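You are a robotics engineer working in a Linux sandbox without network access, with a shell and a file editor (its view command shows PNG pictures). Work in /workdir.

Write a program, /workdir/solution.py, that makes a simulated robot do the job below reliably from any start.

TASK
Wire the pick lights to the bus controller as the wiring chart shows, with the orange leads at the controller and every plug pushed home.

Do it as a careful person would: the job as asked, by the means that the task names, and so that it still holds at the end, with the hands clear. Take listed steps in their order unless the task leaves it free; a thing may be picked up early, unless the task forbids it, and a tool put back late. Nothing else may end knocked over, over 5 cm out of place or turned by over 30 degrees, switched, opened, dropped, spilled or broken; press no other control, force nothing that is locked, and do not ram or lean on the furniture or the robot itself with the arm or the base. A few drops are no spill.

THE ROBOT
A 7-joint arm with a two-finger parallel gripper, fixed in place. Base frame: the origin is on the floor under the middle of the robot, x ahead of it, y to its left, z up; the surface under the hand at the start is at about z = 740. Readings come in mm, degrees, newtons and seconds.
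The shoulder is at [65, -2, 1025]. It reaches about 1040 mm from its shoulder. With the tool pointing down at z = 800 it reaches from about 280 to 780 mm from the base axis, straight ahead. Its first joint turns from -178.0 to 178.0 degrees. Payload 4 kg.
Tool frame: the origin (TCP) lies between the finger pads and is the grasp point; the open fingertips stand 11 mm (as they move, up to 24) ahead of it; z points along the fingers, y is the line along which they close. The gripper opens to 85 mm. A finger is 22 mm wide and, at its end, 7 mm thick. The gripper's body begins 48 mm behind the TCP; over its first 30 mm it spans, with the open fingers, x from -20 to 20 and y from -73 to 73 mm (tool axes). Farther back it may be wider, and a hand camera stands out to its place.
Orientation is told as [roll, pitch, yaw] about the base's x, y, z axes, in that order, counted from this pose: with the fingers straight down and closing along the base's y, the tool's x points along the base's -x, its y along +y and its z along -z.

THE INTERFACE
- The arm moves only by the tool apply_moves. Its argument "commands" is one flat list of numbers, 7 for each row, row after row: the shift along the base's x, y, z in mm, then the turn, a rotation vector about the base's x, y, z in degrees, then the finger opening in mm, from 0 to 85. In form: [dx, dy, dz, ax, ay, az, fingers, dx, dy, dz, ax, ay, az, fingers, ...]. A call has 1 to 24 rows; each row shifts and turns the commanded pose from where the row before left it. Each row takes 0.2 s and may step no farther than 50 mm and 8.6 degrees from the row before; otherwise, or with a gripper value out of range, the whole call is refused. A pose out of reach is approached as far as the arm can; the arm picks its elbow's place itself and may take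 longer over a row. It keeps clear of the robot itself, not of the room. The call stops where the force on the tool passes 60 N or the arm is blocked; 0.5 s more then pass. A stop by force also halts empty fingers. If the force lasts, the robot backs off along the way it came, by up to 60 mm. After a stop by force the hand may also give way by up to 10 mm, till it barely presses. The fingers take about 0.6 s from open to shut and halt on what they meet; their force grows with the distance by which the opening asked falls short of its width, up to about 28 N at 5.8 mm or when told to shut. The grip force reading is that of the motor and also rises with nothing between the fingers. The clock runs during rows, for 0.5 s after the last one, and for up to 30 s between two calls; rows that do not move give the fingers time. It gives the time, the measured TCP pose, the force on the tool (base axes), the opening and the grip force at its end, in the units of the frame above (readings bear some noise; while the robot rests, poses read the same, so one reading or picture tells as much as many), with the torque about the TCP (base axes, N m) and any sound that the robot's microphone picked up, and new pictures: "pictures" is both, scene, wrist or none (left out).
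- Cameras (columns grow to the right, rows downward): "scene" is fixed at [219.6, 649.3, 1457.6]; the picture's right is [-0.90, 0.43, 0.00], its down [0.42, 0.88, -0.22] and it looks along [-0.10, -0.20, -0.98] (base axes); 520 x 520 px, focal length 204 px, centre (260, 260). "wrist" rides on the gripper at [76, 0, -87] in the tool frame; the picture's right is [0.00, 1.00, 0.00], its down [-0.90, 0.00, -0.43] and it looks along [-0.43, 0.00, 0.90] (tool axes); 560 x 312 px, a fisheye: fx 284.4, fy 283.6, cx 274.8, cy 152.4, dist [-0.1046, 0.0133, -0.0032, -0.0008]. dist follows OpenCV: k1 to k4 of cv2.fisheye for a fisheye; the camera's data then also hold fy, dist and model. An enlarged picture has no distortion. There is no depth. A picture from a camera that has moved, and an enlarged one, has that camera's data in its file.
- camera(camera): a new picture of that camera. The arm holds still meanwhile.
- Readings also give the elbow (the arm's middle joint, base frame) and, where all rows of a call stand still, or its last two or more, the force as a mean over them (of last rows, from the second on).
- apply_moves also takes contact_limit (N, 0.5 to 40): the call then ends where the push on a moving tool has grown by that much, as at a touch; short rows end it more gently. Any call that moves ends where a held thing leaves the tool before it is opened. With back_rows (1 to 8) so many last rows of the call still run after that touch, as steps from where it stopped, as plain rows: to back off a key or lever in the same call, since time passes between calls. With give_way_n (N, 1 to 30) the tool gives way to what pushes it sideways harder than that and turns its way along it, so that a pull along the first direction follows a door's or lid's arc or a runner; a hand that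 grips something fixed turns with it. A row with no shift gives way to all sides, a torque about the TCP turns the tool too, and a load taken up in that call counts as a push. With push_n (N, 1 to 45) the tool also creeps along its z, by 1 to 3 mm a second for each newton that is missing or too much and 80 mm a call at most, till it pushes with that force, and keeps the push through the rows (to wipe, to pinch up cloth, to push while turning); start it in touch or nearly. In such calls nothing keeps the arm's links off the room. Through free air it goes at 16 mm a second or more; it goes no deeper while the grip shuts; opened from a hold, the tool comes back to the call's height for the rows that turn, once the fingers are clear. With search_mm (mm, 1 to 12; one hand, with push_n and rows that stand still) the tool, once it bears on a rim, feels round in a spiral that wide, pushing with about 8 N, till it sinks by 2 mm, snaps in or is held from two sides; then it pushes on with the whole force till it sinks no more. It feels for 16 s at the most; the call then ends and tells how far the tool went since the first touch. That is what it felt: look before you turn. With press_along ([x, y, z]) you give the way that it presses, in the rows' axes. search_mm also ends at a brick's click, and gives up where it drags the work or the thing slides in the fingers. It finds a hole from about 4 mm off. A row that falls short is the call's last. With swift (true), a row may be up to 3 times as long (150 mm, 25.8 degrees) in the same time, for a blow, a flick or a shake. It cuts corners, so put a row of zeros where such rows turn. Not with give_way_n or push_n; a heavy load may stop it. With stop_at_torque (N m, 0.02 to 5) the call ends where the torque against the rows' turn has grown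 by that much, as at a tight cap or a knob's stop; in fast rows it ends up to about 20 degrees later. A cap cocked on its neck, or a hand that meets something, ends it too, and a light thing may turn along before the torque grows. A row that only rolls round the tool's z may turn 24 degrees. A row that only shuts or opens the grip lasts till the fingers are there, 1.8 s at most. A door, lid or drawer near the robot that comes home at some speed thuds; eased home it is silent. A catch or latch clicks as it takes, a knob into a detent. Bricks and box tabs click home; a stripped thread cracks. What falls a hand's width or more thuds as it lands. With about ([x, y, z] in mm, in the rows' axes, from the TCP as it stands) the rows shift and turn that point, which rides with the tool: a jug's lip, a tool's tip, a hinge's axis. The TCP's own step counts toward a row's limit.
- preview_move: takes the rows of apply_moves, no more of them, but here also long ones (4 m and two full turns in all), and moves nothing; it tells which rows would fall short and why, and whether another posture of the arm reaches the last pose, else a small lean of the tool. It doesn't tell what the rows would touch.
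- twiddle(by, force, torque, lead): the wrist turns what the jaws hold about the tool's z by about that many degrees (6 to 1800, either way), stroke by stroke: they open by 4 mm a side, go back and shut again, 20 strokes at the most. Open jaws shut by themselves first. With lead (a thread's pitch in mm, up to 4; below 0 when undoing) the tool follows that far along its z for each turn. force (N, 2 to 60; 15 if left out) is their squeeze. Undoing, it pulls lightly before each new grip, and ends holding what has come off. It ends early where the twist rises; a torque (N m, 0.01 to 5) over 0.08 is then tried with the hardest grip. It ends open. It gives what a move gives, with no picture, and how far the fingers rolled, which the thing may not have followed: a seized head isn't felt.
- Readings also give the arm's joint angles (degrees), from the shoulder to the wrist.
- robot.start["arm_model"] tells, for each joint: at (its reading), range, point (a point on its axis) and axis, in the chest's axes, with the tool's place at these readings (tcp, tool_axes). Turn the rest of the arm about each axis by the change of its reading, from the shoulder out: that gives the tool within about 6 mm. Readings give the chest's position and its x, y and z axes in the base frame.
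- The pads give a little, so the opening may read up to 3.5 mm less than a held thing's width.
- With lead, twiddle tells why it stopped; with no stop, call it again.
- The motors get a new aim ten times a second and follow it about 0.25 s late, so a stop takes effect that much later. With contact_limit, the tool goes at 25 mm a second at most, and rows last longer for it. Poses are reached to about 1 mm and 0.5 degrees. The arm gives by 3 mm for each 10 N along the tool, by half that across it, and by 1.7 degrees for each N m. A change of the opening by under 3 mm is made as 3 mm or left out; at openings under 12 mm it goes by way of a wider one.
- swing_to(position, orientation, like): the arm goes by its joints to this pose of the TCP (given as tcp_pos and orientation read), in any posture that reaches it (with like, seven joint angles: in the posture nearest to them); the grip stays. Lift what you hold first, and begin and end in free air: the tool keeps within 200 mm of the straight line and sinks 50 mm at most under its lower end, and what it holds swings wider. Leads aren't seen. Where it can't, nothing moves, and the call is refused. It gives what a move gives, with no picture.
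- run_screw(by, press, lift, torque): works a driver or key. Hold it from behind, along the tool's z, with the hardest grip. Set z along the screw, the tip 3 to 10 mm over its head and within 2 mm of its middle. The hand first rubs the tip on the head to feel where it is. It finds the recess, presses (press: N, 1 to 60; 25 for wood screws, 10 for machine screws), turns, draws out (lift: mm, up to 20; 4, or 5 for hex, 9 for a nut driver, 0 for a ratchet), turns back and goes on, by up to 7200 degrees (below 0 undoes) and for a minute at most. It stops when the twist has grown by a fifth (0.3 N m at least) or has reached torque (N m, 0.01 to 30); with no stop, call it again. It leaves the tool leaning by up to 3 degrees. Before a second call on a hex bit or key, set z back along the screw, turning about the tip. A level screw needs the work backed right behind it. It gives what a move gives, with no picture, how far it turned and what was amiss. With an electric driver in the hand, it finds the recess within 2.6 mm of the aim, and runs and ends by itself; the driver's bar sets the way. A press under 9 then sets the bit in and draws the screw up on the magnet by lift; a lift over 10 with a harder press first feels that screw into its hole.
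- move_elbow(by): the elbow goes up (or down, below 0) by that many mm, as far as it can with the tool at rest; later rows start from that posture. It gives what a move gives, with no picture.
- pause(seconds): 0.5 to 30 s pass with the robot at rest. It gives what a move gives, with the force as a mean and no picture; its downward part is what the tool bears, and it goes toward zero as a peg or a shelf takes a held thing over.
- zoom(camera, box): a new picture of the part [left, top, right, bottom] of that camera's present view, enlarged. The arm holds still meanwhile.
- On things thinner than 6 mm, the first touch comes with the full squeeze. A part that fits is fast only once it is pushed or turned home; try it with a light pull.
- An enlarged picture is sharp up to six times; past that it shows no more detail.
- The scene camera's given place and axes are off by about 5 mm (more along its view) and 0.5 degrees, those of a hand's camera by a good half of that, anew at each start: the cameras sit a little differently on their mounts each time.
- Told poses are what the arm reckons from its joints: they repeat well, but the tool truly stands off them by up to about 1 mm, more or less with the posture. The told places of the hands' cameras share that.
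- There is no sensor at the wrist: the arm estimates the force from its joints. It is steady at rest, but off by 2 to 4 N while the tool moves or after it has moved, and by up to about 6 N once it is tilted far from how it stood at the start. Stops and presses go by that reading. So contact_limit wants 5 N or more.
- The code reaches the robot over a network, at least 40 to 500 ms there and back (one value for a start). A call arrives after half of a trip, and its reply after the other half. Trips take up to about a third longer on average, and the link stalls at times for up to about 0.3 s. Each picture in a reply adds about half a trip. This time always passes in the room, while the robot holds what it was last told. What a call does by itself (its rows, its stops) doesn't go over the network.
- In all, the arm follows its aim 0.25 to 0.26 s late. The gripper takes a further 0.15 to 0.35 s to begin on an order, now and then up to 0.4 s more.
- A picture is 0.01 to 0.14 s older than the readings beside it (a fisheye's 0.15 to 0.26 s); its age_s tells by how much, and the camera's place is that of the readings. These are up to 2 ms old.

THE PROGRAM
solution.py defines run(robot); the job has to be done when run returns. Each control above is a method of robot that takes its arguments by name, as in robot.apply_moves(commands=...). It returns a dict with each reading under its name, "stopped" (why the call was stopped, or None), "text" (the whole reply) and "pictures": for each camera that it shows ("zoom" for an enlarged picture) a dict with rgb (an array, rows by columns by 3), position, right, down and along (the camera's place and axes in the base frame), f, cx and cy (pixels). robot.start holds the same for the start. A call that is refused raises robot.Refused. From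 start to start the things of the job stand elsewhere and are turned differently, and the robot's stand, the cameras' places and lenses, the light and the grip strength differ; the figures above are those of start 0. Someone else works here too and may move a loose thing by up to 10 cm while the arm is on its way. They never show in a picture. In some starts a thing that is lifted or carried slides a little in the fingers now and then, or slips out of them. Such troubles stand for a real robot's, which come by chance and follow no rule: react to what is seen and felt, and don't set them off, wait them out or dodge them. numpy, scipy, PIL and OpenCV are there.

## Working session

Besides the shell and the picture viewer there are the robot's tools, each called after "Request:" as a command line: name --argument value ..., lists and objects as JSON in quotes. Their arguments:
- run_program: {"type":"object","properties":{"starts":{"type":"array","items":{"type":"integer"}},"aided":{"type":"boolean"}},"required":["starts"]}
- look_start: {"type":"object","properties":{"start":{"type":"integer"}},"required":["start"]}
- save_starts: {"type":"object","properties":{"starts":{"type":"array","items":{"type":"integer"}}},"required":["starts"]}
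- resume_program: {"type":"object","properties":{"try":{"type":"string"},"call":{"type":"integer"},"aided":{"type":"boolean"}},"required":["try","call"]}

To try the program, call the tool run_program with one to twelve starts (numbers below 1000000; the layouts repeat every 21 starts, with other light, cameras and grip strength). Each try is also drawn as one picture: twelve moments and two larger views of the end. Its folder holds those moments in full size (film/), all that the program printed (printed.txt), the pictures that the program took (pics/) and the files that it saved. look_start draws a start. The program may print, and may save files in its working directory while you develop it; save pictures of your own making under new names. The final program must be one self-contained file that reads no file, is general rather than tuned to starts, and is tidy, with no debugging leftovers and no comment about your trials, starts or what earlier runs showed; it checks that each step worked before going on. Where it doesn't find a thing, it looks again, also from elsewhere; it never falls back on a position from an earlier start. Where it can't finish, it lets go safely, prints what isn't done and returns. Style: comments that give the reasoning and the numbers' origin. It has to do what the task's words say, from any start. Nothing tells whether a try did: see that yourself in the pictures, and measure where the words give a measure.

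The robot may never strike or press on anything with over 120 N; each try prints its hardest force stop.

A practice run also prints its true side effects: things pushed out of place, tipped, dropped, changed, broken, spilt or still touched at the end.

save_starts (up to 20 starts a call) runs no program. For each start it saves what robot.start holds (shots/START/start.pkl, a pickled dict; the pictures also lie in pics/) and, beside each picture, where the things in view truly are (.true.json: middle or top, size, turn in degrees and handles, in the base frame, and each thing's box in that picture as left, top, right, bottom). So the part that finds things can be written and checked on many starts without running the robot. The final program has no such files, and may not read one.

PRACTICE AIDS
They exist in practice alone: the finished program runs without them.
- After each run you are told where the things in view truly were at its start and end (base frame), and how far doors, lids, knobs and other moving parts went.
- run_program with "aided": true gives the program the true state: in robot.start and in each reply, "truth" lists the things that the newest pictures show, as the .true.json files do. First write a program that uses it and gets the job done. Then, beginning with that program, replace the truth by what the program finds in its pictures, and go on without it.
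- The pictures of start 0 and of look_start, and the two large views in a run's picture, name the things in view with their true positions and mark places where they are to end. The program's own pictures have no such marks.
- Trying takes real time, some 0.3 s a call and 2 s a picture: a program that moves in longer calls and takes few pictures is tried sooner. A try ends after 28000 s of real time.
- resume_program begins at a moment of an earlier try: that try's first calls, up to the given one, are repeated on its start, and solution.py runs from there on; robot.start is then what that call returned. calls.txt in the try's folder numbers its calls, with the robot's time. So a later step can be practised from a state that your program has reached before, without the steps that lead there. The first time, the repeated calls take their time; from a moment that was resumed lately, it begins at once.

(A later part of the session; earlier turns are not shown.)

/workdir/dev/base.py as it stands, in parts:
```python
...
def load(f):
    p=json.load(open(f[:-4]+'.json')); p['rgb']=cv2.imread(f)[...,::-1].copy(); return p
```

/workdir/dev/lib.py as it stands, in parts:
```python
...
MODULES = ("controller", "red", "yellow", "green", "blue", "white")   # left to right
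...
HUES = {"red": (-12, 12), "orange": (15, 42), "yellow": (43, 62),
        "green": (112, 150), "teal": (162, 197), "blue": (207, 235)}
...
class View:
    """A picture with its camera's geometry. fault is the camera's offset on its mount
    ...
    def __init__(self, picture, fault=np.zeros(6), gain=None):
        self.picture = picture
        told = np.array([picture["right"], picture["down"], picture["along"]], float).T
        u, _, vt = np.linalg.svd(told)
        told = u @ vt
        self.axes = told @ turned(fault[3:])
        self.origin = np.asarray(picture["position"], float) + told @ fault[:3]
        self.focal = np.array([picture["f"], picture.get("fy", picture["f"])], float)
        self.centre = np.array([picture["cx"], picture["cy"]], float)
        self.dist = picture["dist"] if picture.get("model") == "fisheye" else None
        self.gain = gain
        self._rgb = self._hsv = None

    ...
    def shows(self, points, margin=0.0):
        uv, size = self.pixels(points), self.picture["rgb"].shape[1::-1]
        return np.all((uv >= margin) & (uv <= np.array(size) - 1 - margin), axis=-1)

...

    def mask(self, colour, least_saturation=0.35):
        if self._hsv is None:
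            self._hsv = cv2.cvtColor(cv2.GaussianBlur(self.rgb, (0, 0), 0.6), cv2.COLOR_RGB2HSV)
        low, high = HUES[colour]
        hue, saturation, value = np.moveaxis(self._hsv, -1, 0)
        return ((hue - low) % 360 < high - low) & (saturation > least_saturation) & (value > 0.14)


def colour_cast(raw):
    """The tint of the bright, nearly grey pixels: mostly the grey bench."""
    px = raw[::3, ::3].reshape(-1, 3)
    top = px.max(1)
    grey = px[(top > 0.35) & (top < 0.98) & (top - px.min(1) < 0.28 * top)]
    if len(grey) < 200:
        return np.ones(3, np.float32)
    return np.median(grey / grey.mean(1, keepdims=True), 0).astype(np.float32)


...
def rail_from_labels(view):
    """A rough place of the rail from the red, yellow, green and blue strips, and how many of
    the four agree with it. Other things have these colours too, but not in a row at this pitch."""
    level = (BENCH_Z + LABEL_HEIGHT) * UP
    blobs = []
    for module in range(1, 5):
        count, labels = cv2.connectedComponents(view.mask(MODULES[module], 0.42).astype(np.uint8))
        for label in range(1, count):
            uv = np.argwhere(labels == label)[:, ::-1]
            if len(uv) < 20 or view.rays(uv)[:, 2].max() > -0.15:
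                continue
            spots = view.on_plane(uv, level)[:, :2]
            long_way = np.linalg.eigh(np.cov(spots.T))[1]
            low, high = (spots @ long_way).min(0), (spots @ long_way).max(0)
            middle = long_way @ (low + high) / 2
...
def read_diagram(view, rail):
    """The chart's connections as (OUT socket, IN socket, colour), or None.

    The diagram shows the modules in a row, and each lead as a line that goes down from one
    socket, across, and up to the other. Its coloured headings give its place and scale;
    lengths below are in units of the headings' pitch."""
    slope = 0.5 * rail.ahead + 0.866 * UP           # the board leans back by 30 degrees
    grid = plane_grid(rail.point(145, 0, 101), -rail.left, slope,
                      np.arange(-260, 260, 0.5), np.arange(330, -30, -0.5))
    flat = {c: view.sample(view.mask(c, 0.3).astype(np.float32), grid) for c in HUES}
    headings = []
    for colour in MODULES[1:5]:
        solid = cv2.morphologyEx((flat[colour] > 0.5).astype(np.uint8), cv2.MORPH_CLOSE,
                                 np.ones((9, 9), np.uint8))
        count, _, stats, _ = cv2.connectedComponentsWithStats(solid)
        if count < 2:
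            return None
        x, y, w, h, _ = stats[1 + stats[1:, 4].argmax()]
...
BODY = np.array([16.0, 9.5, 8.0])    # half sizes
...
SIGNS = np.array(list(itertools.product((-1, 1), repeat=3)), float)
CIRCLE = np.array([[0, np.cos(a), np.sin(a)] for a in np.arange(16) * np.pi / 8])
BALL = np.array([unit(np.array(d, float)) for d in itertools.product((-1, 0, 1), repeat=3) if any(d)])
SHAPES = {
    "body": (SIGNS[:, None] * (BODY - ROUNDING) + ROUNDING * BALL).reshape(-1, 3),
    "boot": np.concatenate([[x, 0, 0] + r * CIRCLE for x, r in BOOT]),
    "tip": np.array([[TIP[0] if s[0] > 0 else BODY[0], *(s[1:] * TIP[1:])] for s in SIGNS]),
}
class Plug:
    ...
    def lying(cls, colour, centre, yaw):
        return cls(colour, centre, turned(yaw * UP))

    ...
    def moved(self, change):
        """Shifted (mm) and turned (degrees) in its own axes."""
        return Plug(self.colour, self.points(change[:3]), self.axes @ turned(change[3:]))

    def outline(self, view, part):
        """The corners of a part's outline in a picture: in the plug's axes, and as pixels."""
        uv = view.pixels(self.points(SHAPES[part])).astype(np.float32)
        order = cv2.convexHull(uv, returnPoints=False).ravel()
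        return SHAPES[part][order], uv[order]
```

View /workdir/v/a.png

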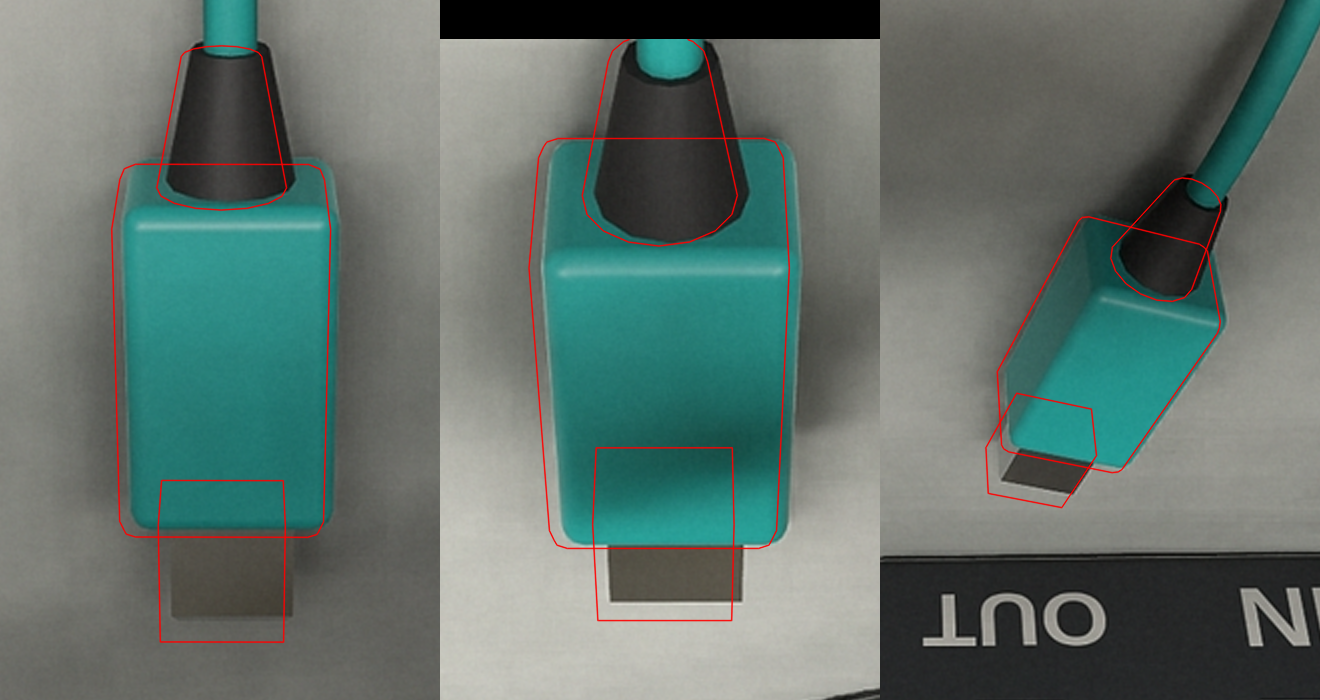

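```bash
cd /workdir; python3 - <<'E'
s=open('src/20_view.py').read()
a=s.index("    def mask(self"); b=s.index("def colour_cast")
s=s[:a]+'''    def tint(self, colour):
        """How strongly each pixel has this colour, from 0 to 1, whether lit or shaded.
        "black" stands for the plugs' boots."""
        if colour not in self._tints:
            smooth = cv2.GaussianBlur(self.rgb, (0, 0), 0.6)
            hue, saturation, value = cv2.split(cv2.cvtColor(smooth, cv2.COLOR_RGB2HSV))
            strength = saturation * value / (value + 0.06)      # dark pixels' hue is noise
            if colour == "black":
                tint = np.clip((0.5 - value) / 0.3, 0, 1) * np.clip((0.42 - strength) / 0.2, 0, 1)
            else:
                low, high = HUES[colour]
                tint = ((hue - low) % 360 < high - low) * np.clip((strength - 0.1) / 0.36, 0, 1)
            self._tints[colour] = tint.astype(np.float32)
        return self._tints[colour]


'''+s[b:]
s=s.replace("self._rgb = self._hsv = None","self._rgb, self._tints = None, {}")
open('src/20_view.py','w').write(s)
s=open('src/40_rail.py').read()
s=s.replace("view.mask(MODULES[module], 0.42).astype(np.uint8)","np.uint8(view.tint(MODULES[module]) > 0.75)")
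open('src/40_rail.py','w').write(s)
s=open('src/50_chart.py').read()
s=s.replace("view.mask(c, 0.3).astype(np.float32)","np.float32(view.tint(c) > 0.45)")
open('src/50_chart.py','w').write(s)
E
cat >> src/60_plug.py <<'E'

def inside(polygon, pixels, margin):
    """Which pixels lie in a convex outline, or within margin of it."""
    edge = np.roll(polygon, -1, 0) - polygon
    normal = np.c_[edge[:, 1], -edge[:, 0]] / np.maximum(np.hypot(*edge.T), 1e-6)[:, None]
    return (np.einsum("pek,ek->pe", pixels[:, None] - polygon, normal) < margin).all(1)


def edge_matches(view, plug, reach):
    """Looks for the body's and the boot's outlines within reach mm of where this pose puts
    them. Gives outline points in the plug's axes, their outward normals in the picture (scaled
    to mm), the pixels found, and how many points were looked for."""
    scale = view.focal[0] / ((plug.centre - view.origin) @ view.axes[:, 2])
    outlines = {part: plug.outline(view, part) for part in SHAPES}
    eye = (view.origin - plug.centre) @ plug.axes[:, 0]
    hidden_by = {"body": ["boot"] * int(eye < -BODY[0]) + ["tip"] * int(eye > BODY[0]),
                 "boot": ["body"] * int(eye >= -BODY[0])}
    found, sought = [], 0
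    for part, colour in (("body", plug.colour), ("boot", "black")):
        local, uv = outlines[part]
        local, uv = np.r_[local, local[:1]], np.r_[uv, uv[:1]]
        run = np.r_[0, np.cumsum(np.hypot(*np.diff(uv, axis=0).T))]
        at = np.arange(0.5 * scale, run[-1], scale)
        k = np.searchsorted(run, at) - 1
        points = local[k] + (local[k + 1] - local[k]) * ((at - run[k]) / np.diff(run)[k])[:, None]
        along = (uv[k + 1] - uv[k]) / np.diff(run)[k, None]
        normal, pixels = np.c_[along[:, 1], -along[:, 0]], view.pixels(plug.points(points))
        keep = view.shows(plug.points(points), 2)
        for other in hidden_by[part]:
            keep &= ~inside(outlines[other][1], pixels, 0.7 * scale)
        if not keep.any():
            continue
        points, normal, pixels = points[keep], normal[keep], pixels[keep]
        step = max(0.08, 0.3 / scale)
        window = int(max(0.7, 1.5 / scale) / step)
        offsets = np.arange(-int(reach / step) - window, int(reach / step) + window + 1) * step
        probe = (pixels[:, None] + scale * offsets[:, None] * normal[:, None]).astype(np.float32)
        profile = cv2.remap(view.tint(colour), probe[..., 0], probe[..., 1], cv2.INTER_LINEAR,
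                            borderMode=cv2.BORDER_REPLICATE)
        kernel = np.r_[np.ones(window), 0, -np.ones(window)] / window
        drop = ndimage.correlate1d(profile, kernel, axis=1)[:, window:-window]
        offsets = offsets[window:-window]
        best = (drop * (1 - 0.3 * (offsets / reach) ** 2)).argmax(1)
        clear = drop[np.arange(len(best)), best] > 0.3
        seen = pixels + scale * offsets[best, None] * normal
        found.append(np.c_[points, normal / scale, seen][clear])
        sought += len(points)
    table = np.concatenate(found) if found else np.zeros((0, 7))
    return table[:, :3], table[:, 3:5], table[:, 5:], sought


def fit_plug(views, guess, doubt, reaches=(5.0, 3.0, 1.5, 0.8)):
    """The pose whose outlines fit the pictures best, and the share of them that was found.
    doubt says how far off the guess may be, in each of its own three shifts and turns."""
    def misses(change):
        plug = guess.moved(change)
        return np.concatenate([((view.pixels(plug.points(p)) - seen) * normal).sum(1)
                               for view, (p, normal, seen, _) in zip(views, matches)])

    change, doubt = np.zeros(6), np.asarray(doubt, float)
    for reach in reaches:
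        matches = [edge_matches(view, guess.moved(change), reach) for view in views]
        for _ in range(4):
            miss = misses(change)
            slope = np.array([misses(change + d) - miss for d in 0.01 * np.eye(6)]).T / 0.01
            # Neighbouring points err together, so each counts for little: as if 0.8 mm off.
            weight = 1 / (1 + (miss / (0.3 * reach)) ** 2) / 0.8 ** 2
            normal_matrix = slope.T @ (slope * weight[:, None]) + np.diag(doubt ** -2)
            change -= np.linalg.solve(normal_matrix, slope.T @ (weight * miss) + change / doubt ** 2)
    sought = sum(match[3] for match in matches)
    return guess.moved(change), float((np.abs(misses(change)) < 0.5 * reaches[-1]).sum() / max(sought, 1))

E
dev/build.sh dev/run_gather.py; cd dev; cat > draw.py <<'E'
from lib import *
import lib
def overlay(v,plugs,k=2,crop=None):
    im=cv2.resize(v.picture['rgb'],None,fx=k,fy=k,interpolation=cv2.INTER_CUBIC)
    for p in plugs:
        for part in lib.SHAPES: cv2.polylines(im,[np.round((p.outline(v,part)[1]*k+(k-1)/2)*16).astype(np.int32)],True,(255,0,0),1,cv2.LINE_AA,4)
    if crop:
        u=(v.pixels(plugs[0].centre)*k).astype(int); w,h=crop; im=np.pad(im,((2000,2000),(2000,2000),(0,0)))
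        im=im[u[1]+2000-h//2:u[1]+2000+h//2,u[0]+2000-w//2:u[0]+2000+w//2]
    return im
def save(name,ims,n=None):
    n=n or len(ims); H=max(i.shape[0] for i in ims); W=max(i.shape[1] for i in ims)
    ims=[np.pad(i,((0,H-i.shape[0]),(0,W-i.shape[1]),(0,0))) for i in ims]
    while len(ims)%n: ims.append(np.zeros_like(ims[0]))
    cv2.imwrite('/workdir/v/'+name,np.vstack([np.hstack(ims[j:j+n]) for j in range(0,len(ims),n)])[...,::-1])
E
python3 - <<'E'
from draw import *
from base import load
np.set_printoptions(precision=2,suppress=True,linewidth=200)
f=np.array([1.99,-0.17,4.1,-0.07,-0.26,-0.13]); g=np.float32([1.02,1.01,.97])
V=[View(load(f'../runs/{fn}_zoom.png'),f,g) for fn in ('003_start0/pics/011','004_start0/pics/003','003_start0/pics/007','004_start0/pics/007')]
def shape(x):
    lib.BODY=np.array(x[:3]); lib.ROUNDING=x[3]
    lib.SHAPES['body']=(SIGNS[:, None] * (lib.BODY - x[3]) + x[3] * BALL).reshape(-1, 3)
    lib.SHAPES['boot']=np.concatenate([[a, 0, 0] + r * CIRCLE for a, r in ((-x[0],x[4]),(-x[5],x[6]))])
    T=np.array([28,5.75,4.25]); lib.SHAPES['tip']=np.array([[T[0] if s[0] > 0 else x[0], *(s[1:] * T[1:])] for s in SIGNS])
p0=Plug.lying('teal',(311,533,748),27)
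def ev(x):
    shape(x); tot=0; P=[]
    for v in V:
        p,q=fit_plug([v],p0,[2,2,.3,.3,.3,3],(3,1.5,.8)); a,n,s,_=edge_matches(v,p,.8); m=((v.pixels(p.points(a))-s)*n).sum(1); tot+=np.mean(np.minimum(m*m,.25)); P.append((p,q))
    return tot,P
x=np.array([16,9.5,8,1.5,5.8,28,3.5]); best=ev(x)[0]
for it in range(5):
    for i in range(7):
        for d in (.2,-.2,.08,-.08):
            y=x.copy(); y[i]+=d*(3 if i==5 else 1); e=ev(y)[0]
            if e<best: best,x=e,y
print(x,best); P=ev(x)[1]
for p,q in P: print(p.centre,Rotation.from_matrix(p.axes).as_euler('xyz',degrees=True),q)
save('a.png',[overlay(v,[p],2 if i<3 else 1,(400,700)) for i,(v,(p,q)) in enumerate(zip(V,P))])
E
```

```text
[16.08  9.38  7.84  1.66  5.68 28.    3.5 ] 0.03843367843687093
[309.55 533.27 748.  ] [-0.   -0.   27.25] 0.9637681159420289
[309.99 533.55 748.  ] [-0.01 -0.03 27.16] 1.0
[309.49 533.04 748.01] [-0.03 -0.03 27.32] 0.8776978417266187
[309.93 533.82 748.01] [-0.01 -0.05 27.1 ] 0.8931297709923665
```

View /workdir/v/a.png

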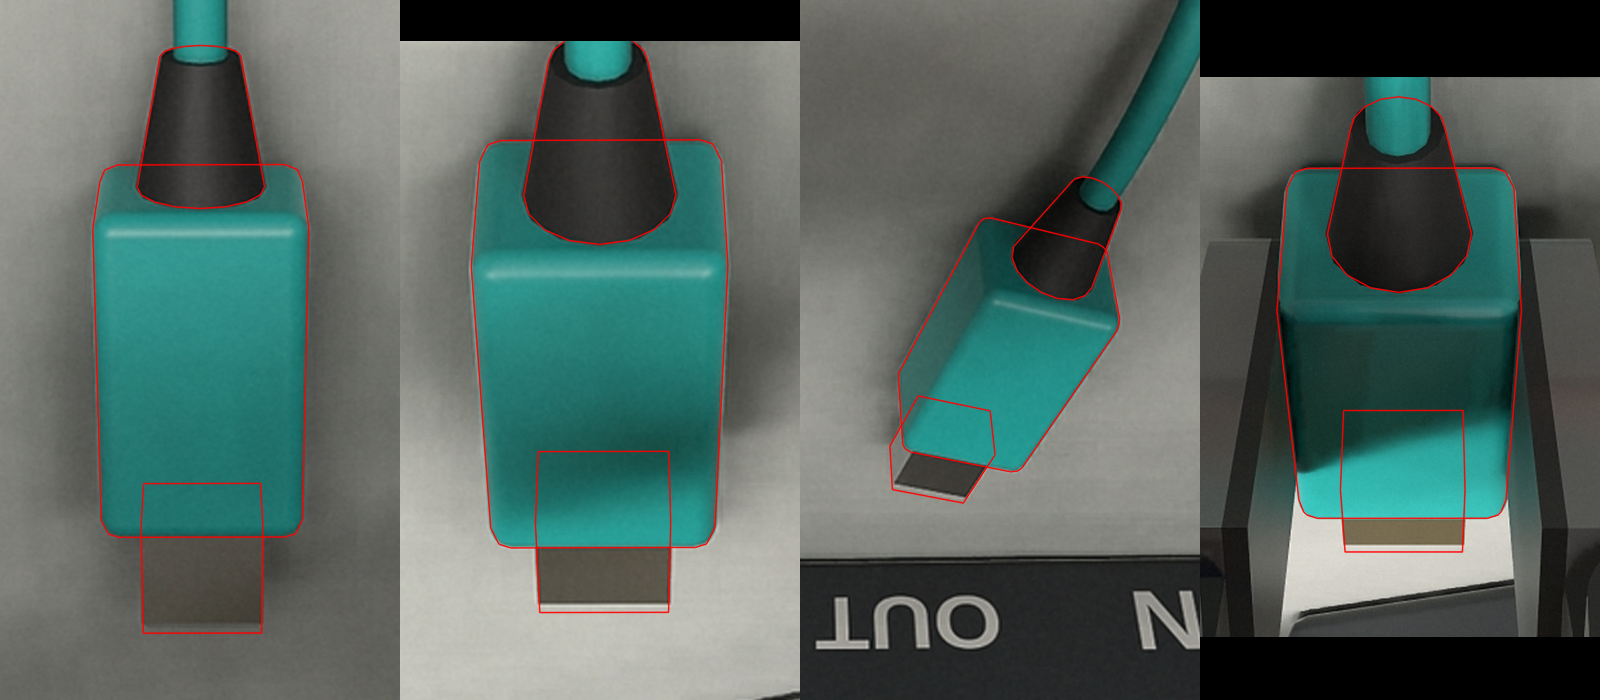

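```bash
cd /workdir && ls -la . src dev runs && cat dev/build.sh && cat src/10_head.py src/20_view.py
```

```text
.:
total 72
drwxr-xr-x 10 agent agent  4096 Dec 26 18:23 .
drwxr-xr-x 22 root  root   4096 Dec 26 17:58 ..
drwxr-xr-x  2 agent agent  4096 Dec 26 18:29 __pycache__
drwxr-xr-x  2 agent agent  4096 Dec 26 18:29 dev
drwxr-xr-x  2 agent agent  4096 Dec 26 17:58 pics
drwxr-xr-x 14 agent agent  4096 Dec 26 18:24 runs
drwxr-xr-x 22 agent agent  4096 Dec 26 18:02 shots
-rw-r--r--  1 agent agent 32464 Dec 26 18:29 solution.py
drwxr-xr-x  2 agent agent  4096 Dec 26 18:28 src
drwxr-xr-x  3 agent agent  4096 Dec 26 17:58 start0
drwxr-xr-x  2 agent agent  4096 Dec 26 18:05 v

dev:
total 80
drwxr-xr-x  2 agent agent  4096 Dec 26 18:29 .
drwxr-xr-x 10 agent agent  4096 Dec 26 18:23 ..
-rw-r--r--  1 agent agent  1593 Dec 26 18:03 base.py
-rwxr-xr-x  1 agent agent   212 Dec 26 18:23 build.sh
-rw-r--r--  1 agent agent   875 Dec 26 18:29 draw.py
-rw-r--r--  1 agent agent  1405 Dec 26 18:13 kin.py
-rw-r--r--  1 agent agent  1166 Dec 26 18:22 kin2.py
-rw-r--r--  1 agent agent 30793 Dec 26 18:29 lib.py
-rw-r--r--  1 agent agent   960 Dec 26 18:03 mont.py
-rw-r--r--  1 agent agent   792 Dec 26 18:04 mv.py
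-rw-r--r--  1 agent agent  1671 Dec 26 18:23 run_gather.py
-rw-r--r--  1 agent agent  1020 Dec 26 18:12 t_col.py
-rw-r--r--  1 agent agent   471 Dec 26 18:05 tile.py

runs:
total 56
drwxr-xr-x 14 agent agent 4096 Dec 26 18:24 .
drwxr-xr-x 10 agent agent 4096 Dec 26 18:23 ..
drwxr-xr-x  3 agent agent 4096 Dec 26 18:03 002_start1
drwxr-xr-x  4 agent agent 4096 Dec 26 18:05 003_start0
drwxr-xr-x  4 agent agent 4096 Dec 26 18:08 004_start0
drwxr-xr-x  4 agent agent 4096 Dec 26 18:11 005_start0
drwxr-xr-x  4 agent agent 4096 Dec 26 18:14 006_start0
drwxr-xr-x  4 agent agent 4096 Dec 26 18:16 007_start0
drwxr-xr-x  4 agent agent 4096 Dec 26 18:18 008_start0
drwxr-xr-x  3 agent agent 4096 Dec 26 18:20 009_start0
drwxr-xr-x  4 agent agent 4096 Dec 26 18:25 010_start0
drwxr-xr-x  4 agent agent 4096 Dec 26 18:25 010_start11
drwxr-xr-x  4 agent agent 4096 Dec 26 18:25 010_start17
drwxr-xr-x  4 agent agent 4096 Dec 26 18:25 010_start8

src:
total 48
drwxr-xr-x  2 agent agent 4096 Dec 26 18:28 .
drwxr-xr-x 10 agent agent 4096 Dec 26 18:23 ..
-rw-r--r--  1 agent agent 2110 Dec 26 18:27 10_head.py
-rw-r--r--  1 agent agent 4338 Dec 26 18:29 20_view.py
-rw-r--r--  1 agent agent 8077 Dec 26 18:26 30_arm.py
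-rw-r--r--  1 agent agent 6784 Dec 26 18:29 40_rail.py
-rw-r--r--  1 agent agent 3378 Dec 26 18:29 50_chart.py
-rw-r--r--  1 agent agent 6106 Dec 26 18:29 60_plug.py
#!/bin/bash
# usage: build.sh [tail files...]; lib.py = all modules, solution.py = modules + tail
cd /workdir; cat src/[0-9]*.py > dev/lib.py; cat dev/lib.py "$@" > solution.py; python3 -m py_compile solution.py
"""Wire the pick lights to the bus controller as the wiring chart shows."""
import itertools

import cv2
import numpy as np
from scipy import ndimage
from scipy.optimize import least_squares, linear_sum_assignment
from scipy.spatial.transform import Rotation

UP = np.array([0.0, 0.0, 1.0])
BENCH_Z = 740.0                  # given with the task; the fit of the sockets may correct it
BENCH_DOUBT = 0.5

# The modules, in mm, measured in close-up pictures of the hardware.
MODULES = ("controller", "red", "yellow", "green", "blue", "white")   # left to right
MODULE_PITCH = 100.0
SOCKET_OFFSET = 23.0             # IN lies so far left of a module's middle, OUT right
SOCKET_HEIGHT = 36.0             # above the bench
LABEL_HEIGHT = 89.0              # middle of the coloured name strip

# Hue ranges in degrees after white balance, each centred on the paint's own hue.
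HUES = {"red": (-12, 12), "orange": (15, 42), "yellow": (43, 62),
        "green": (112, 150), "teal": (162, 197), "blue": (207, 235)}


class Trouble(Exception):
    """A step failed in a way that further tries will not mend."""


def unit(v):
    return v / np.linalg.norm(v)


def heading(yaw):
    """The level unit vector at this angle (degrees) from the base's x."""
    return np.array([np.cos(np.radians(yaw)), np.sin(np.radians(yaw)), 0.0])


def bearing(v):
    return float(np.degrees(np.arctan2(v[1], v[0])))


def wrap(angle):
    return (angle + 180.0) % 360.0 - 180.0


def turned(rotvec):
    return Rotation.from_rotvec(rotvec, degrees=True).as_matrix()


def turn_between(a, b):
    """The rotation vector (degrees, base axes) that takes axes a to axes b."""
    return Rotation.from_matrix(b @ a.T).as_rotvec(degrees=True)


FINGERS_DOWN = np.diag([-1.0, 1.0, -1.0])


def axes_of(orientation):
    """The tool's axes (as columns) for a reading of roll, pitch and yaw."""
    return Rotation.from_euler("xyz", orientation, degrees=True).as_matrix() @ FINGERS_DOWN


def facing(yaw, lean=0.0):
    """Tool axes with the camera looking toward yaw and the fingers leaning that way."""
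    return axes_of([0.0, -lean, yaw])


# ---------------------------------------------------------------- pictures

class View:
    """A picture with its camera's geometry. fault is the camera's offset on its mount
    (shift in mm, turn in degrees, both in the camera's axes)."""

    def __init__(self, picture, fault=np.zeros(6), gain=None):
        self.picture = picture
        told = np.array([picture["right"], picture["down"], picture["along"]], float).T
        u, _, vt = np.linalg.svd(told)
        told = u @ vt
        self.axes = told @ turned(fault[3:])
        self.origin = np.asarray(picture["position"], float) + told @ fault[:3]
        self.focal = np.array([picture["f"], picture.get("fy", picture["f"])], float)
        self.centre = np.array([picture["cx"], picture["cy"]], float)
        self.dist = picture["dist"] if picture.get("model") == "fisheye" else None
        self.gain = gain
        self._rgb, self._tints = None, {}

    def _bend(self, angle):
        k, a2 = self.dist, angle * angle
        return angle * (1 + a2 * (k[0] + a2 * (k[1] + a2 * (k[2] + a2 * k[3]))))

    def pixels(self, points):
        c = (np.asarray(points, float) - self.origin) @ self.axes
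        if self.dist is None:
            scale = 1 / np.maximum(c[..., 2], 1e-3)
        else:
            r = np.maximum(np.hypot(c[..., 0], c[..., 1]), 1e-9)
            scale = self._bend(np.minimum(np.arctan2(r, c[..., 2]), 1.4)) / r
        return self.centre + self.focal * c[..., :2] * scale[..., None]

    def rays(self, pixels):
        xy = (np.asarray(pixels, float) - self.centre) / self.focal
        depth = np.ones(xy.shape[:-1])
        if self.dist is not None:
            r = np.maximum(np.hypot(xy[..., 0], xy[..., 1]), 1e-9)
            grid = np.linspace(0, 1.4, 300)
            angle = np.interp(r, self._bend(grid), grid)
            xy, depth = xy * (np.sin(angle) / r)[..., None], np.cos(angle)
        d = np.concatenate([xy, depth[..., None]], -1) @ self.axes.T
        return d / np.linalg.norm(d, axis=-1, keepdims=True)

    def on_plane(self, pixels, point, normal=UP):
        d = self.rays(pixels)
        return self.origin + d * (((point - self.origin) @ normal) / (d @ normal))[..., None]

    def sample(self, image, points, border=0.0):
        """The image's values at a two-dimensional array of points in space."""
        uv = self.pixels(points).astype(np.float32)
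        return cv2.remap(image, uv[..., 0], uv[..., 1], cv2.INTER_LINEAR, borderValue=border)

    def shows(self, points, margin=0.0):
        uv, size = self.pixels(points), self.picture["rgb"].shape[1::-1]
        return np.all((uv >= margin) & (uv <= np.array(size) - 1 - margin), axis=-1)

    @property
    def rgb(self):
        """Colours from 0 to 1, with the camera's colour cast taken out."""
        if self._rgb is None:
            raw = np.asarray(self.picture["rgb"], np.float32) / 255
            self._rgb = raw / (colour_cast(raw) if self.gain is None else self.gain)
        return self._rgb

    def tint(self, colour):
        """How strongly each pixel has this colour, from 0 to 1, whether lit or shaded.
        "black" stands for the plugs' boots."""
        if colour not in self._tints:
            smooth = cv2.GaussianBlur(self.rgb, (0, 0), 0.6)
            hue, saturation, value = cv2.split(cv2.cvtColor(smooth, cv2.COLOR_RGB2HSV))
            strength = saturation * value / (value + 0.06)      # dark pixels' hue is noise
            if colour == "black":
                tint = np.clip((0.5 - value) / 0.3, 0, 1) * np.clip((0.42 - strength) / 0.2, 0, 1)
            else:
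                low, high = HUES[colour]
                tint = ((hue - low) % 360 < high - low) * np.clip((strength - 0.1) / 0.36, 0, 1)
            self._tints[colour] = tint.astype(np.float32)
        return self._tints[colour]


def colour_cast(raw):
    """The tint of the bright, nearly grey pixels: mostly the grey bench."""
    px = raw[::3, ::3].reshape(-1, 3)
    top = px.max(1)
    grey = px[(top > 0.35) & (top < 0.98) & (top - px.min(1) < 0.28 * top)]
    if len(grey) < 200:
        return np.ones(3, np.float32)
    return np.median(grey / grey.mean(1, keepdims=True), 0).astype(np.float32)


def plane_grid(origin, across, down, xs, ys):
    return origin + np.asarray(xs)[None, :, None] * across + np.asarray(ys)[:, None, None] * down
```

```bash
cd /workdir && cat src/30_arm.py src/40_rail.py
```

```text
# ---------------------------------------------------------------- the arm

class Chain:
    """The arm's kinematics, from the model that comes with the start readings."""

    def __init__(self, start):
        model = start["arm_model"]
        chest, axes = np.array(start["chest position"]), np.array(start["chest axes"])
        self.at = np.array(model["at"], float)
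        self.limits = np.array(model["range"], float)
        self.points = chest + np.array(model["point"]) @ axes
        self.axes = np.array(model["axis"]) @ axes
        self.tcp = chest + np.array(model["tcp"]) @ axes
        self.tool = (np.array(model["tool_axes"]) @ axes).T
        self.shoulder, elbow, wrist = self.points[[1, 3, 5]]
        self.span = np.linalg.norm(elbow - self.shoulder) + np.linalg.norm(wrist - elbow)
        self.hand_length = np.linalg.norm(self.tcp - wrist)

    def forward(self, joints):
        """The TCP, the tool's axes, and each joint's point and axis."""
        steps = turned(self.axes * (np.asarray(joints) - self.at)[:, None])
        rot, shift, points, axes = np.eye(3), np.zeros(3), [], []
        for step, point, axis in zip(steps, self.points, self.axes):
            points.append(rot @ point + shift)
            axes.append(rot @ axis)
            shift = shift + rot @ (point - step @ point)
            rot = rot @ step
        return rot @ self.tcp + shift, rot @ self.tool, np.array(points), np.array(axes)

    def track(self, joints, position, tool, steps=12):
        """The joints after a straight move made, as the robot does, with least joint motion."""
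        joints = np.array(joints, float)
        for left in range(steps, 0, -1):
            tcp, now, points, axes = self.forward(joints)
            jacobian = np.vstack([np.cross(axes, tcp - points).T / 300, axes.T])
            wish = np.r_[(position - tcp) / 300, np.radians(turn_between(now, tool))] / left
            damped = jacobian @ jacobian.T + 1e-3 * np.eye(6)
            joints += np.degrees(jacobian.T @ np.linalg.solve(damped, wish))
        return joints

    def swivel(self, joints):
        """How far (degrees) the elbow is swung to the right of its highest place, and the
        radius of its circle as far as that bears on its height."""
        shoulder, elbow, wrist = self.forward(joints)[2][[1, 3, 5]]
        line = unit(wrist - shoulder)
        top = unit(UP - line * line[2])
        up, right = (elbow - shoulder) @ top, (elbow - shoulder) @ np.cross(line, top)
        return np.degrees(np.arctan2(right, up)), np.hypot(right, up) * top[2]

    def slack(self, position, tool):
        """How many mm the arm could still stretch at this pose."""
        wrist = position - self.hand_length * tool[:, 2]
        return self.span - np.linalg.norm(wrist - self.shoulder)


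class Arm:
    """Moves the tool to poses in the base frame and takes the hand camera's pictures."""

    # With the elbow swung out this far (degrees), all work poses are clear of the joints' limits.
    # It goes to the right, as the robot's mast stands on the left.
    SWIVEL = 47.0

    def __init__(self, robot):
        self.robot = robot
        self.chain = Chain(robot.start)
        self.opening = 85.0
        self.fault = np.zeros(6)
        self.gain = None
        self.note(robot.start)
        self.lens = robot.start["pictures"]["wrist"]
        view = View(self.lens)
        self.mount = self.tool.T @ (view.origin - self.position), self.tool.T @ view.axes

    def note(self, reply):
        self.reply = reply
        self.position = np.array(reply["tcp_pos"], float)
        self.tool = axes_of(reply["orientation"])
        self.force = np.array(reply["force"], float)
        self.width = reply["gripper_width"]
        self.joints = np.array(reply["joint angles"], float)
        return reply

    def rows(self, rows, **options):
        """Runs rows of shift, turn and opening; a stop ends them."""
        for first in range(0, len(rows), 24):
            flat = [float(x) for row in rows[first:first + 24] for x in row]
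            if self.note(self.robot.apply_moves(commands=flat, **options))["stopped"]:
                break
        return self.reply

    def row(self, shift=(0, 0, 0), turn=(0, 0, 0)):
        return [*shift, *turn, self.opening]

    def path(self, *poses, step=45.0, **options):
        """Straight moves through the poses, each a position or a (position, axes) pair."""
        rows, position, tool = [], self.position, self.tool
        for pose in poses:
            goal, axes = pose if isinstance(pose, tuple) else (pose, tool)
            shift, turn = goal - position, turn_between(tool, axes)
            count = int(max(np.linalg.norm(shift) / step, np.linalg.norm(turn) / 8)) + 1
            rows += [self.row(shift / count, turn / count)] * count
            position, tool = goal, axes
        return self.rows(rows + [self.row()], **options)

    def travel(self, position, tool, step=45.0):
        """A long straight move. The elbow drifts on the way, so it is first set such that
        it is swung out by about the wanted angle on average."""
        now, radius = self.chain.swivel(self.joints)
        then, _ = self.chain.swivel(self.chain.track(self.joints, position, tool))
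        if now > 0 and not (30 < then < 68 and now > 25):
            goal = np.clip(self.SWIVEL - (then - now) / 2, 30, 75)
            rise = radius * (np.cos(np.radians(goal)) - np.cos(np.radians(now)))
            if abs(rise) > 10:
                try:
                    self.note(self.robot.move_elbow(by=float(rise)))
                except self.robot.Refused:
                    pass        # the robot then picks the elbow's place itself
        return self.path((position, tool), step=step)

    def grip(self, opening):
        self.opening = float(opening)
        return self.rows([self.row()])

    def flip_wrist(self):
        """As the arm starts, joint 7 is at its end stop just where the camera faces the
        modules. With the wrist flipped it is in mid range there. The flip goes by way of a
        straight wrist, high and close to the base."""
        azimuth = min(bearing(self.position - self.chain.shoulder), 50)
        for joints in ([azimuth, 0, 0, 115, 0, 10, self.joints[6]],
                       [azimuth, 0, 0, 115, -115, -8, 0],
                       [azimuth - 35, 32, -75, 105, -115, -55, -40]):
            for nudge in range(8):      # the robot's planner may refuse one pose and take the next
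                like = np.array(joints, float) + nudge * np.array([0, 0, 0, -0.5, 0, 0, 0.7])
                tcp, tool, _, _ = self.chain.forward(like)
                angles = Rotation.from_matrix(tool @ FINGERS_DOWN).as_euler("xyz", degrees=True)
                try:
                    self.note(self.robot.swing_to(position=tcp.tolist(), like=like.tolist(),
                                                  orientation=angles.tolist()))
                    break
                except self.robot.Refused:
                    continue

    def camera_pose(self, eye, tool):
        """The tool pose that puts the camera at eye."""
        return eye - tool @ self.mount[0], tool

    def look(self):
        return View(self.robot.camera(camera="wrist")["pictures"]["wrist"], self.fault, self.gain)

    def zoom(self, points):
        """An enlarged picture that takes in these points."""
        axes = self.tool @ self.mount[1]
        lens = dict(self.lens, position=self.position + self.tool @ self.mount[0],
                    right=axes[:, 0], down=axes[:, 1], along=axes[:, 2])
        uv = View(lens, self.fault).pixels(np.reshape(points, (-1, 3)))
        size = np.array(self.lens["rgb"].shape[1::-1])
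        middle = np.clip((uv.min(0) + uv.max(0)) / 2, 12, size - 12)
        half = np.maximum(np.ptp(uv, axis=0) / 2, 12)
        box = np.r_[np.maximum(middle - half, 0), np.minimum(middle + half, size)]
        reply = self.robot.zoom(camera="wrist", box=[int(round(x)) for x in box])
        return View(reply["pictures"]["zoom"], self.fault, self.gain)


# ---------------------------------------------------------------- the row of modules

class Rail:
    """The modules' front face. The origin is midway along the row of sockets; ahead points
    into the face and left along the row. Sockets count from the left: 2 m is module m's IN
    and 2 m + 1 its OUT."""

    def __init__(self, origin, yaw):
        self.origin, self.yaw = np.array(origin, float), float(yaw)
        self.ahead, self.left = heading(yaw), heading(yaw + 90)
        self.bench = self.origin[2] - SOCKET_HEIGHT

    def point(self, ahead, left, height):
        """A point so far beyond the face, along the row, and above the bench."""
        return self.origin + ahead * self.ahead + left * self.left + (height - SOCKET_HEIGHT) * UP

    def place(self, point):
        """The inverse of point."""
        d = np.asarray(point) - self.origin
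        return np.stack([d @ self.ahead, d @ self.left, d @ UP + SOCKET_HEIGHT], -1)

    def socket(self, index):
        return self.point(0, socket_left(index), SOCKET_HEIGHT)

    def box(self, aheads, lefts, heights):
        return np.array([self.point(*p) for p in itertools.product(aheads, lefts, heights)])


def module_left(module):
    return (2.5 - module) * MODULE_PITCH


def socket_left(index):
    return module_left(index // 2) + (-SOCKET_OFFSET if index % 2 else SOCKET_OFFSET)


def socket_name(index):
    return f"{MODULES[index // 2]} {'OUT' if index % 2 else 'IN'}"


def rail_from_labels(view):
    """A rough place of the rail from the red, yellow, green and blue strips, and how many of
    the four agree with it. Other things have these colours too, but not in a row at this pitch."""
    level = (BENCH_Z + LABEL_HEIGHT) * UP
    blobs = []
    for module in range(1, 5):
        count, labels = cv2.connectedComponents(np.uint8(view.tint(MODULES[module]) > 0.75))
        for label in range(1, count):
            uv = np.argwhere(labels == label)[:, ::-1]
            if len(uv) < 20 or view.rays(uv)[:, 2].max() > -0.15:
                continue
            spots = view.on_plane(uv, level)[:, :2]
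            long_way = np.linalg.eigh(np.cov(spots.T))[1]
            low, high = (spots @ long_way).min(0), (spots @ long_way).max(0)
            middle = long_way @ (low + high) / 2
            if 12 < high[1] - low[1] < 130 and np.linalg.norm(middle) < 1200:
                blobs.append((module, middle, high[1] - low[1]))
    best, best_score = None, 0.0
    for (m1, p1, _), (m2, p2, _) in itertools.combinations(blobs, 2):
        if m1 == m2 or abs(np.linalg.norm(p1 - p2) - MODULE_PITCH * (m2 - m1)) > 50:
            continue
        left = unit(p1 - p2)
        middle = (p1 + p2 - left * (module_left(m1) + module_left(m2))) / 2
        chosen = {}
        for module, spot, length in blobs:
            miss = np.linalg.norm(spot - middle - left * module_left(module))
            worth = 1 + min(length, 94) / 94 - miss / 100       # a whole strip beats a button
            if miss < 50 and worth > chosen.get(module, (0,))[0]:
                chosen[module] = (worth, spot)
        score = sum(worth for worth, _ in chosen.values())
        if score > best_score and len(chosen) > 1 and left[1] * middle[0] > left[0] * middle[1]:
            best, best_score = chosen, score
    if best is None:
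        return None, 0
    left, middle = np.polyfit([module_left(m) for m in best], [s for _, s in best.values()], 1)
    return Rail([*middle, BENCH_Z + SOCKET_HEIGHT], bearing(left) - 90), len(best)


def find_rail(arm, first_view):
    """Finds the modules to within a few mm, looking round if they are not in view."""
    rail, _ = rail_from_labels(first_view)
    azimuth = bearing(arm.position)
    turns = [0, -35, 35, -70, 70, -105]
    for _ in range(10):
        aimed = rail
        if aimed is None and not turns:
            break
        if aimed is None:
            yaw = azimuth + turns.pop(0)
            arm.travel(450 * heading(yaw) + 1080 * UP, facing(yaw, 15))
        else:
            arm.travel(*arm.camera_pose(aimed.point(-230, 0, 330), facing(aimed.yaw, 25)))
        rail, agreeing = rail_from_labels(arm.look())
        if agreeing == 4 and aimed is not None and abs(wrap(rail.yaw - aimed.yaw)) < 8 \
                and np.linalg.norm(rail.origin - aimed.origin) < 50:
            return rail
    raise Trouble("the modules were not found")


def find_rim(view, rail, socket, reach):
    """The pixel of a socket's middle, found by its thin pale rim within reach mm of where it
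    is expected, or None. The face is first drawn straight on, at 8 pixels to the mm."""
    scale, half = 8, np.array([6.75, 5.25])         # the rim's line is 13.5 by 10.5 mm
    xs, ys = (np.arange(-int(h * scale), int(h * scale) + 1) / scale for h in half + reach + 1)
    middle = rail.socket(socket)
    if not view.shows(plane_grid(middle, rail.left, UP, xs[[0, -1]] / 2, ys[[0, -1]] / 2)).all():
        return None
    face = view.sample(view.rgb.min(2), plane_grid(middle, rail.left, UP, xs, ys))
    lines = cv2.morphologyEx(face, cv2.MORPH_TOPHAT, np.ones((15, 15), np.uint8))
    lines = cv2.GaussianBlur(np.minimum(lines, 0.4), (0, 0), 2.0)
    w, h = np.round(half * scale).astype(int)
    level, upright = cv2.blur(lines, (2 * w - 7, 1)), cv2.blur(lines, (1, 2 * h - 7))
    sides = np.array([level[:-2 * h, w:-w], level[2 * h:, w:-w],
                      upright[h:-h, :-2 * w], upright[h:-h, 2 * w:]])
    score = np.sqrt(np.maximum(sides, 0)).sum(0) + 4 * np.sqrt(np.maximum(sides.min(0), 0))
    row, col = np.unravel_index(score.argmax(), score.shape)
    if sides[:, row, col].min() < 0.035:
        return None
    row, col = ndimage.center_of_mass(np.maximum(score - 0.95 * score.max(), 0))
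    return view.pixels(middle + (xs[w] + col / scale) * rail.left + (ys[h] + row / scale) * UP)


def fit_rail(sightings, rail):
    """The rail's pose and the camera's offset on its mount that best explain the sightings
    (picture, socket, pixel), and each sighting's miss in mm."""
    def build(x):
        return Rail(rail.origin + x[:3], rail.yaw + x[3]), x[4:]

    def misses(x):
        trial, fault = build(x)
        out = []
        for picture, socket, pixel in sightings:
            view, point = View(picture, fault), trial.socket(socket)
            out.append(np.cross(view.rays(pixel), point - view.origin))
        return np.array(out)

    def residuals(x):
        # The arm's poses are good to about 0.5 mm, the mount to about 2 mm and 0.3 degrees.
        return np.r_[misses(x).ravel() / 0.5, x[4:7] / 2.0, x[7:] / 0.3,
                     (build(x)[0].bench - BENCH_Z) / BENCH_DOUBT]

    x = least_squares(residuals, np.zeros(10), loss="soft_l1", f_scale=2.0).x
    return *build(x), np.linalg.norm(misses(x), axis=1)
```

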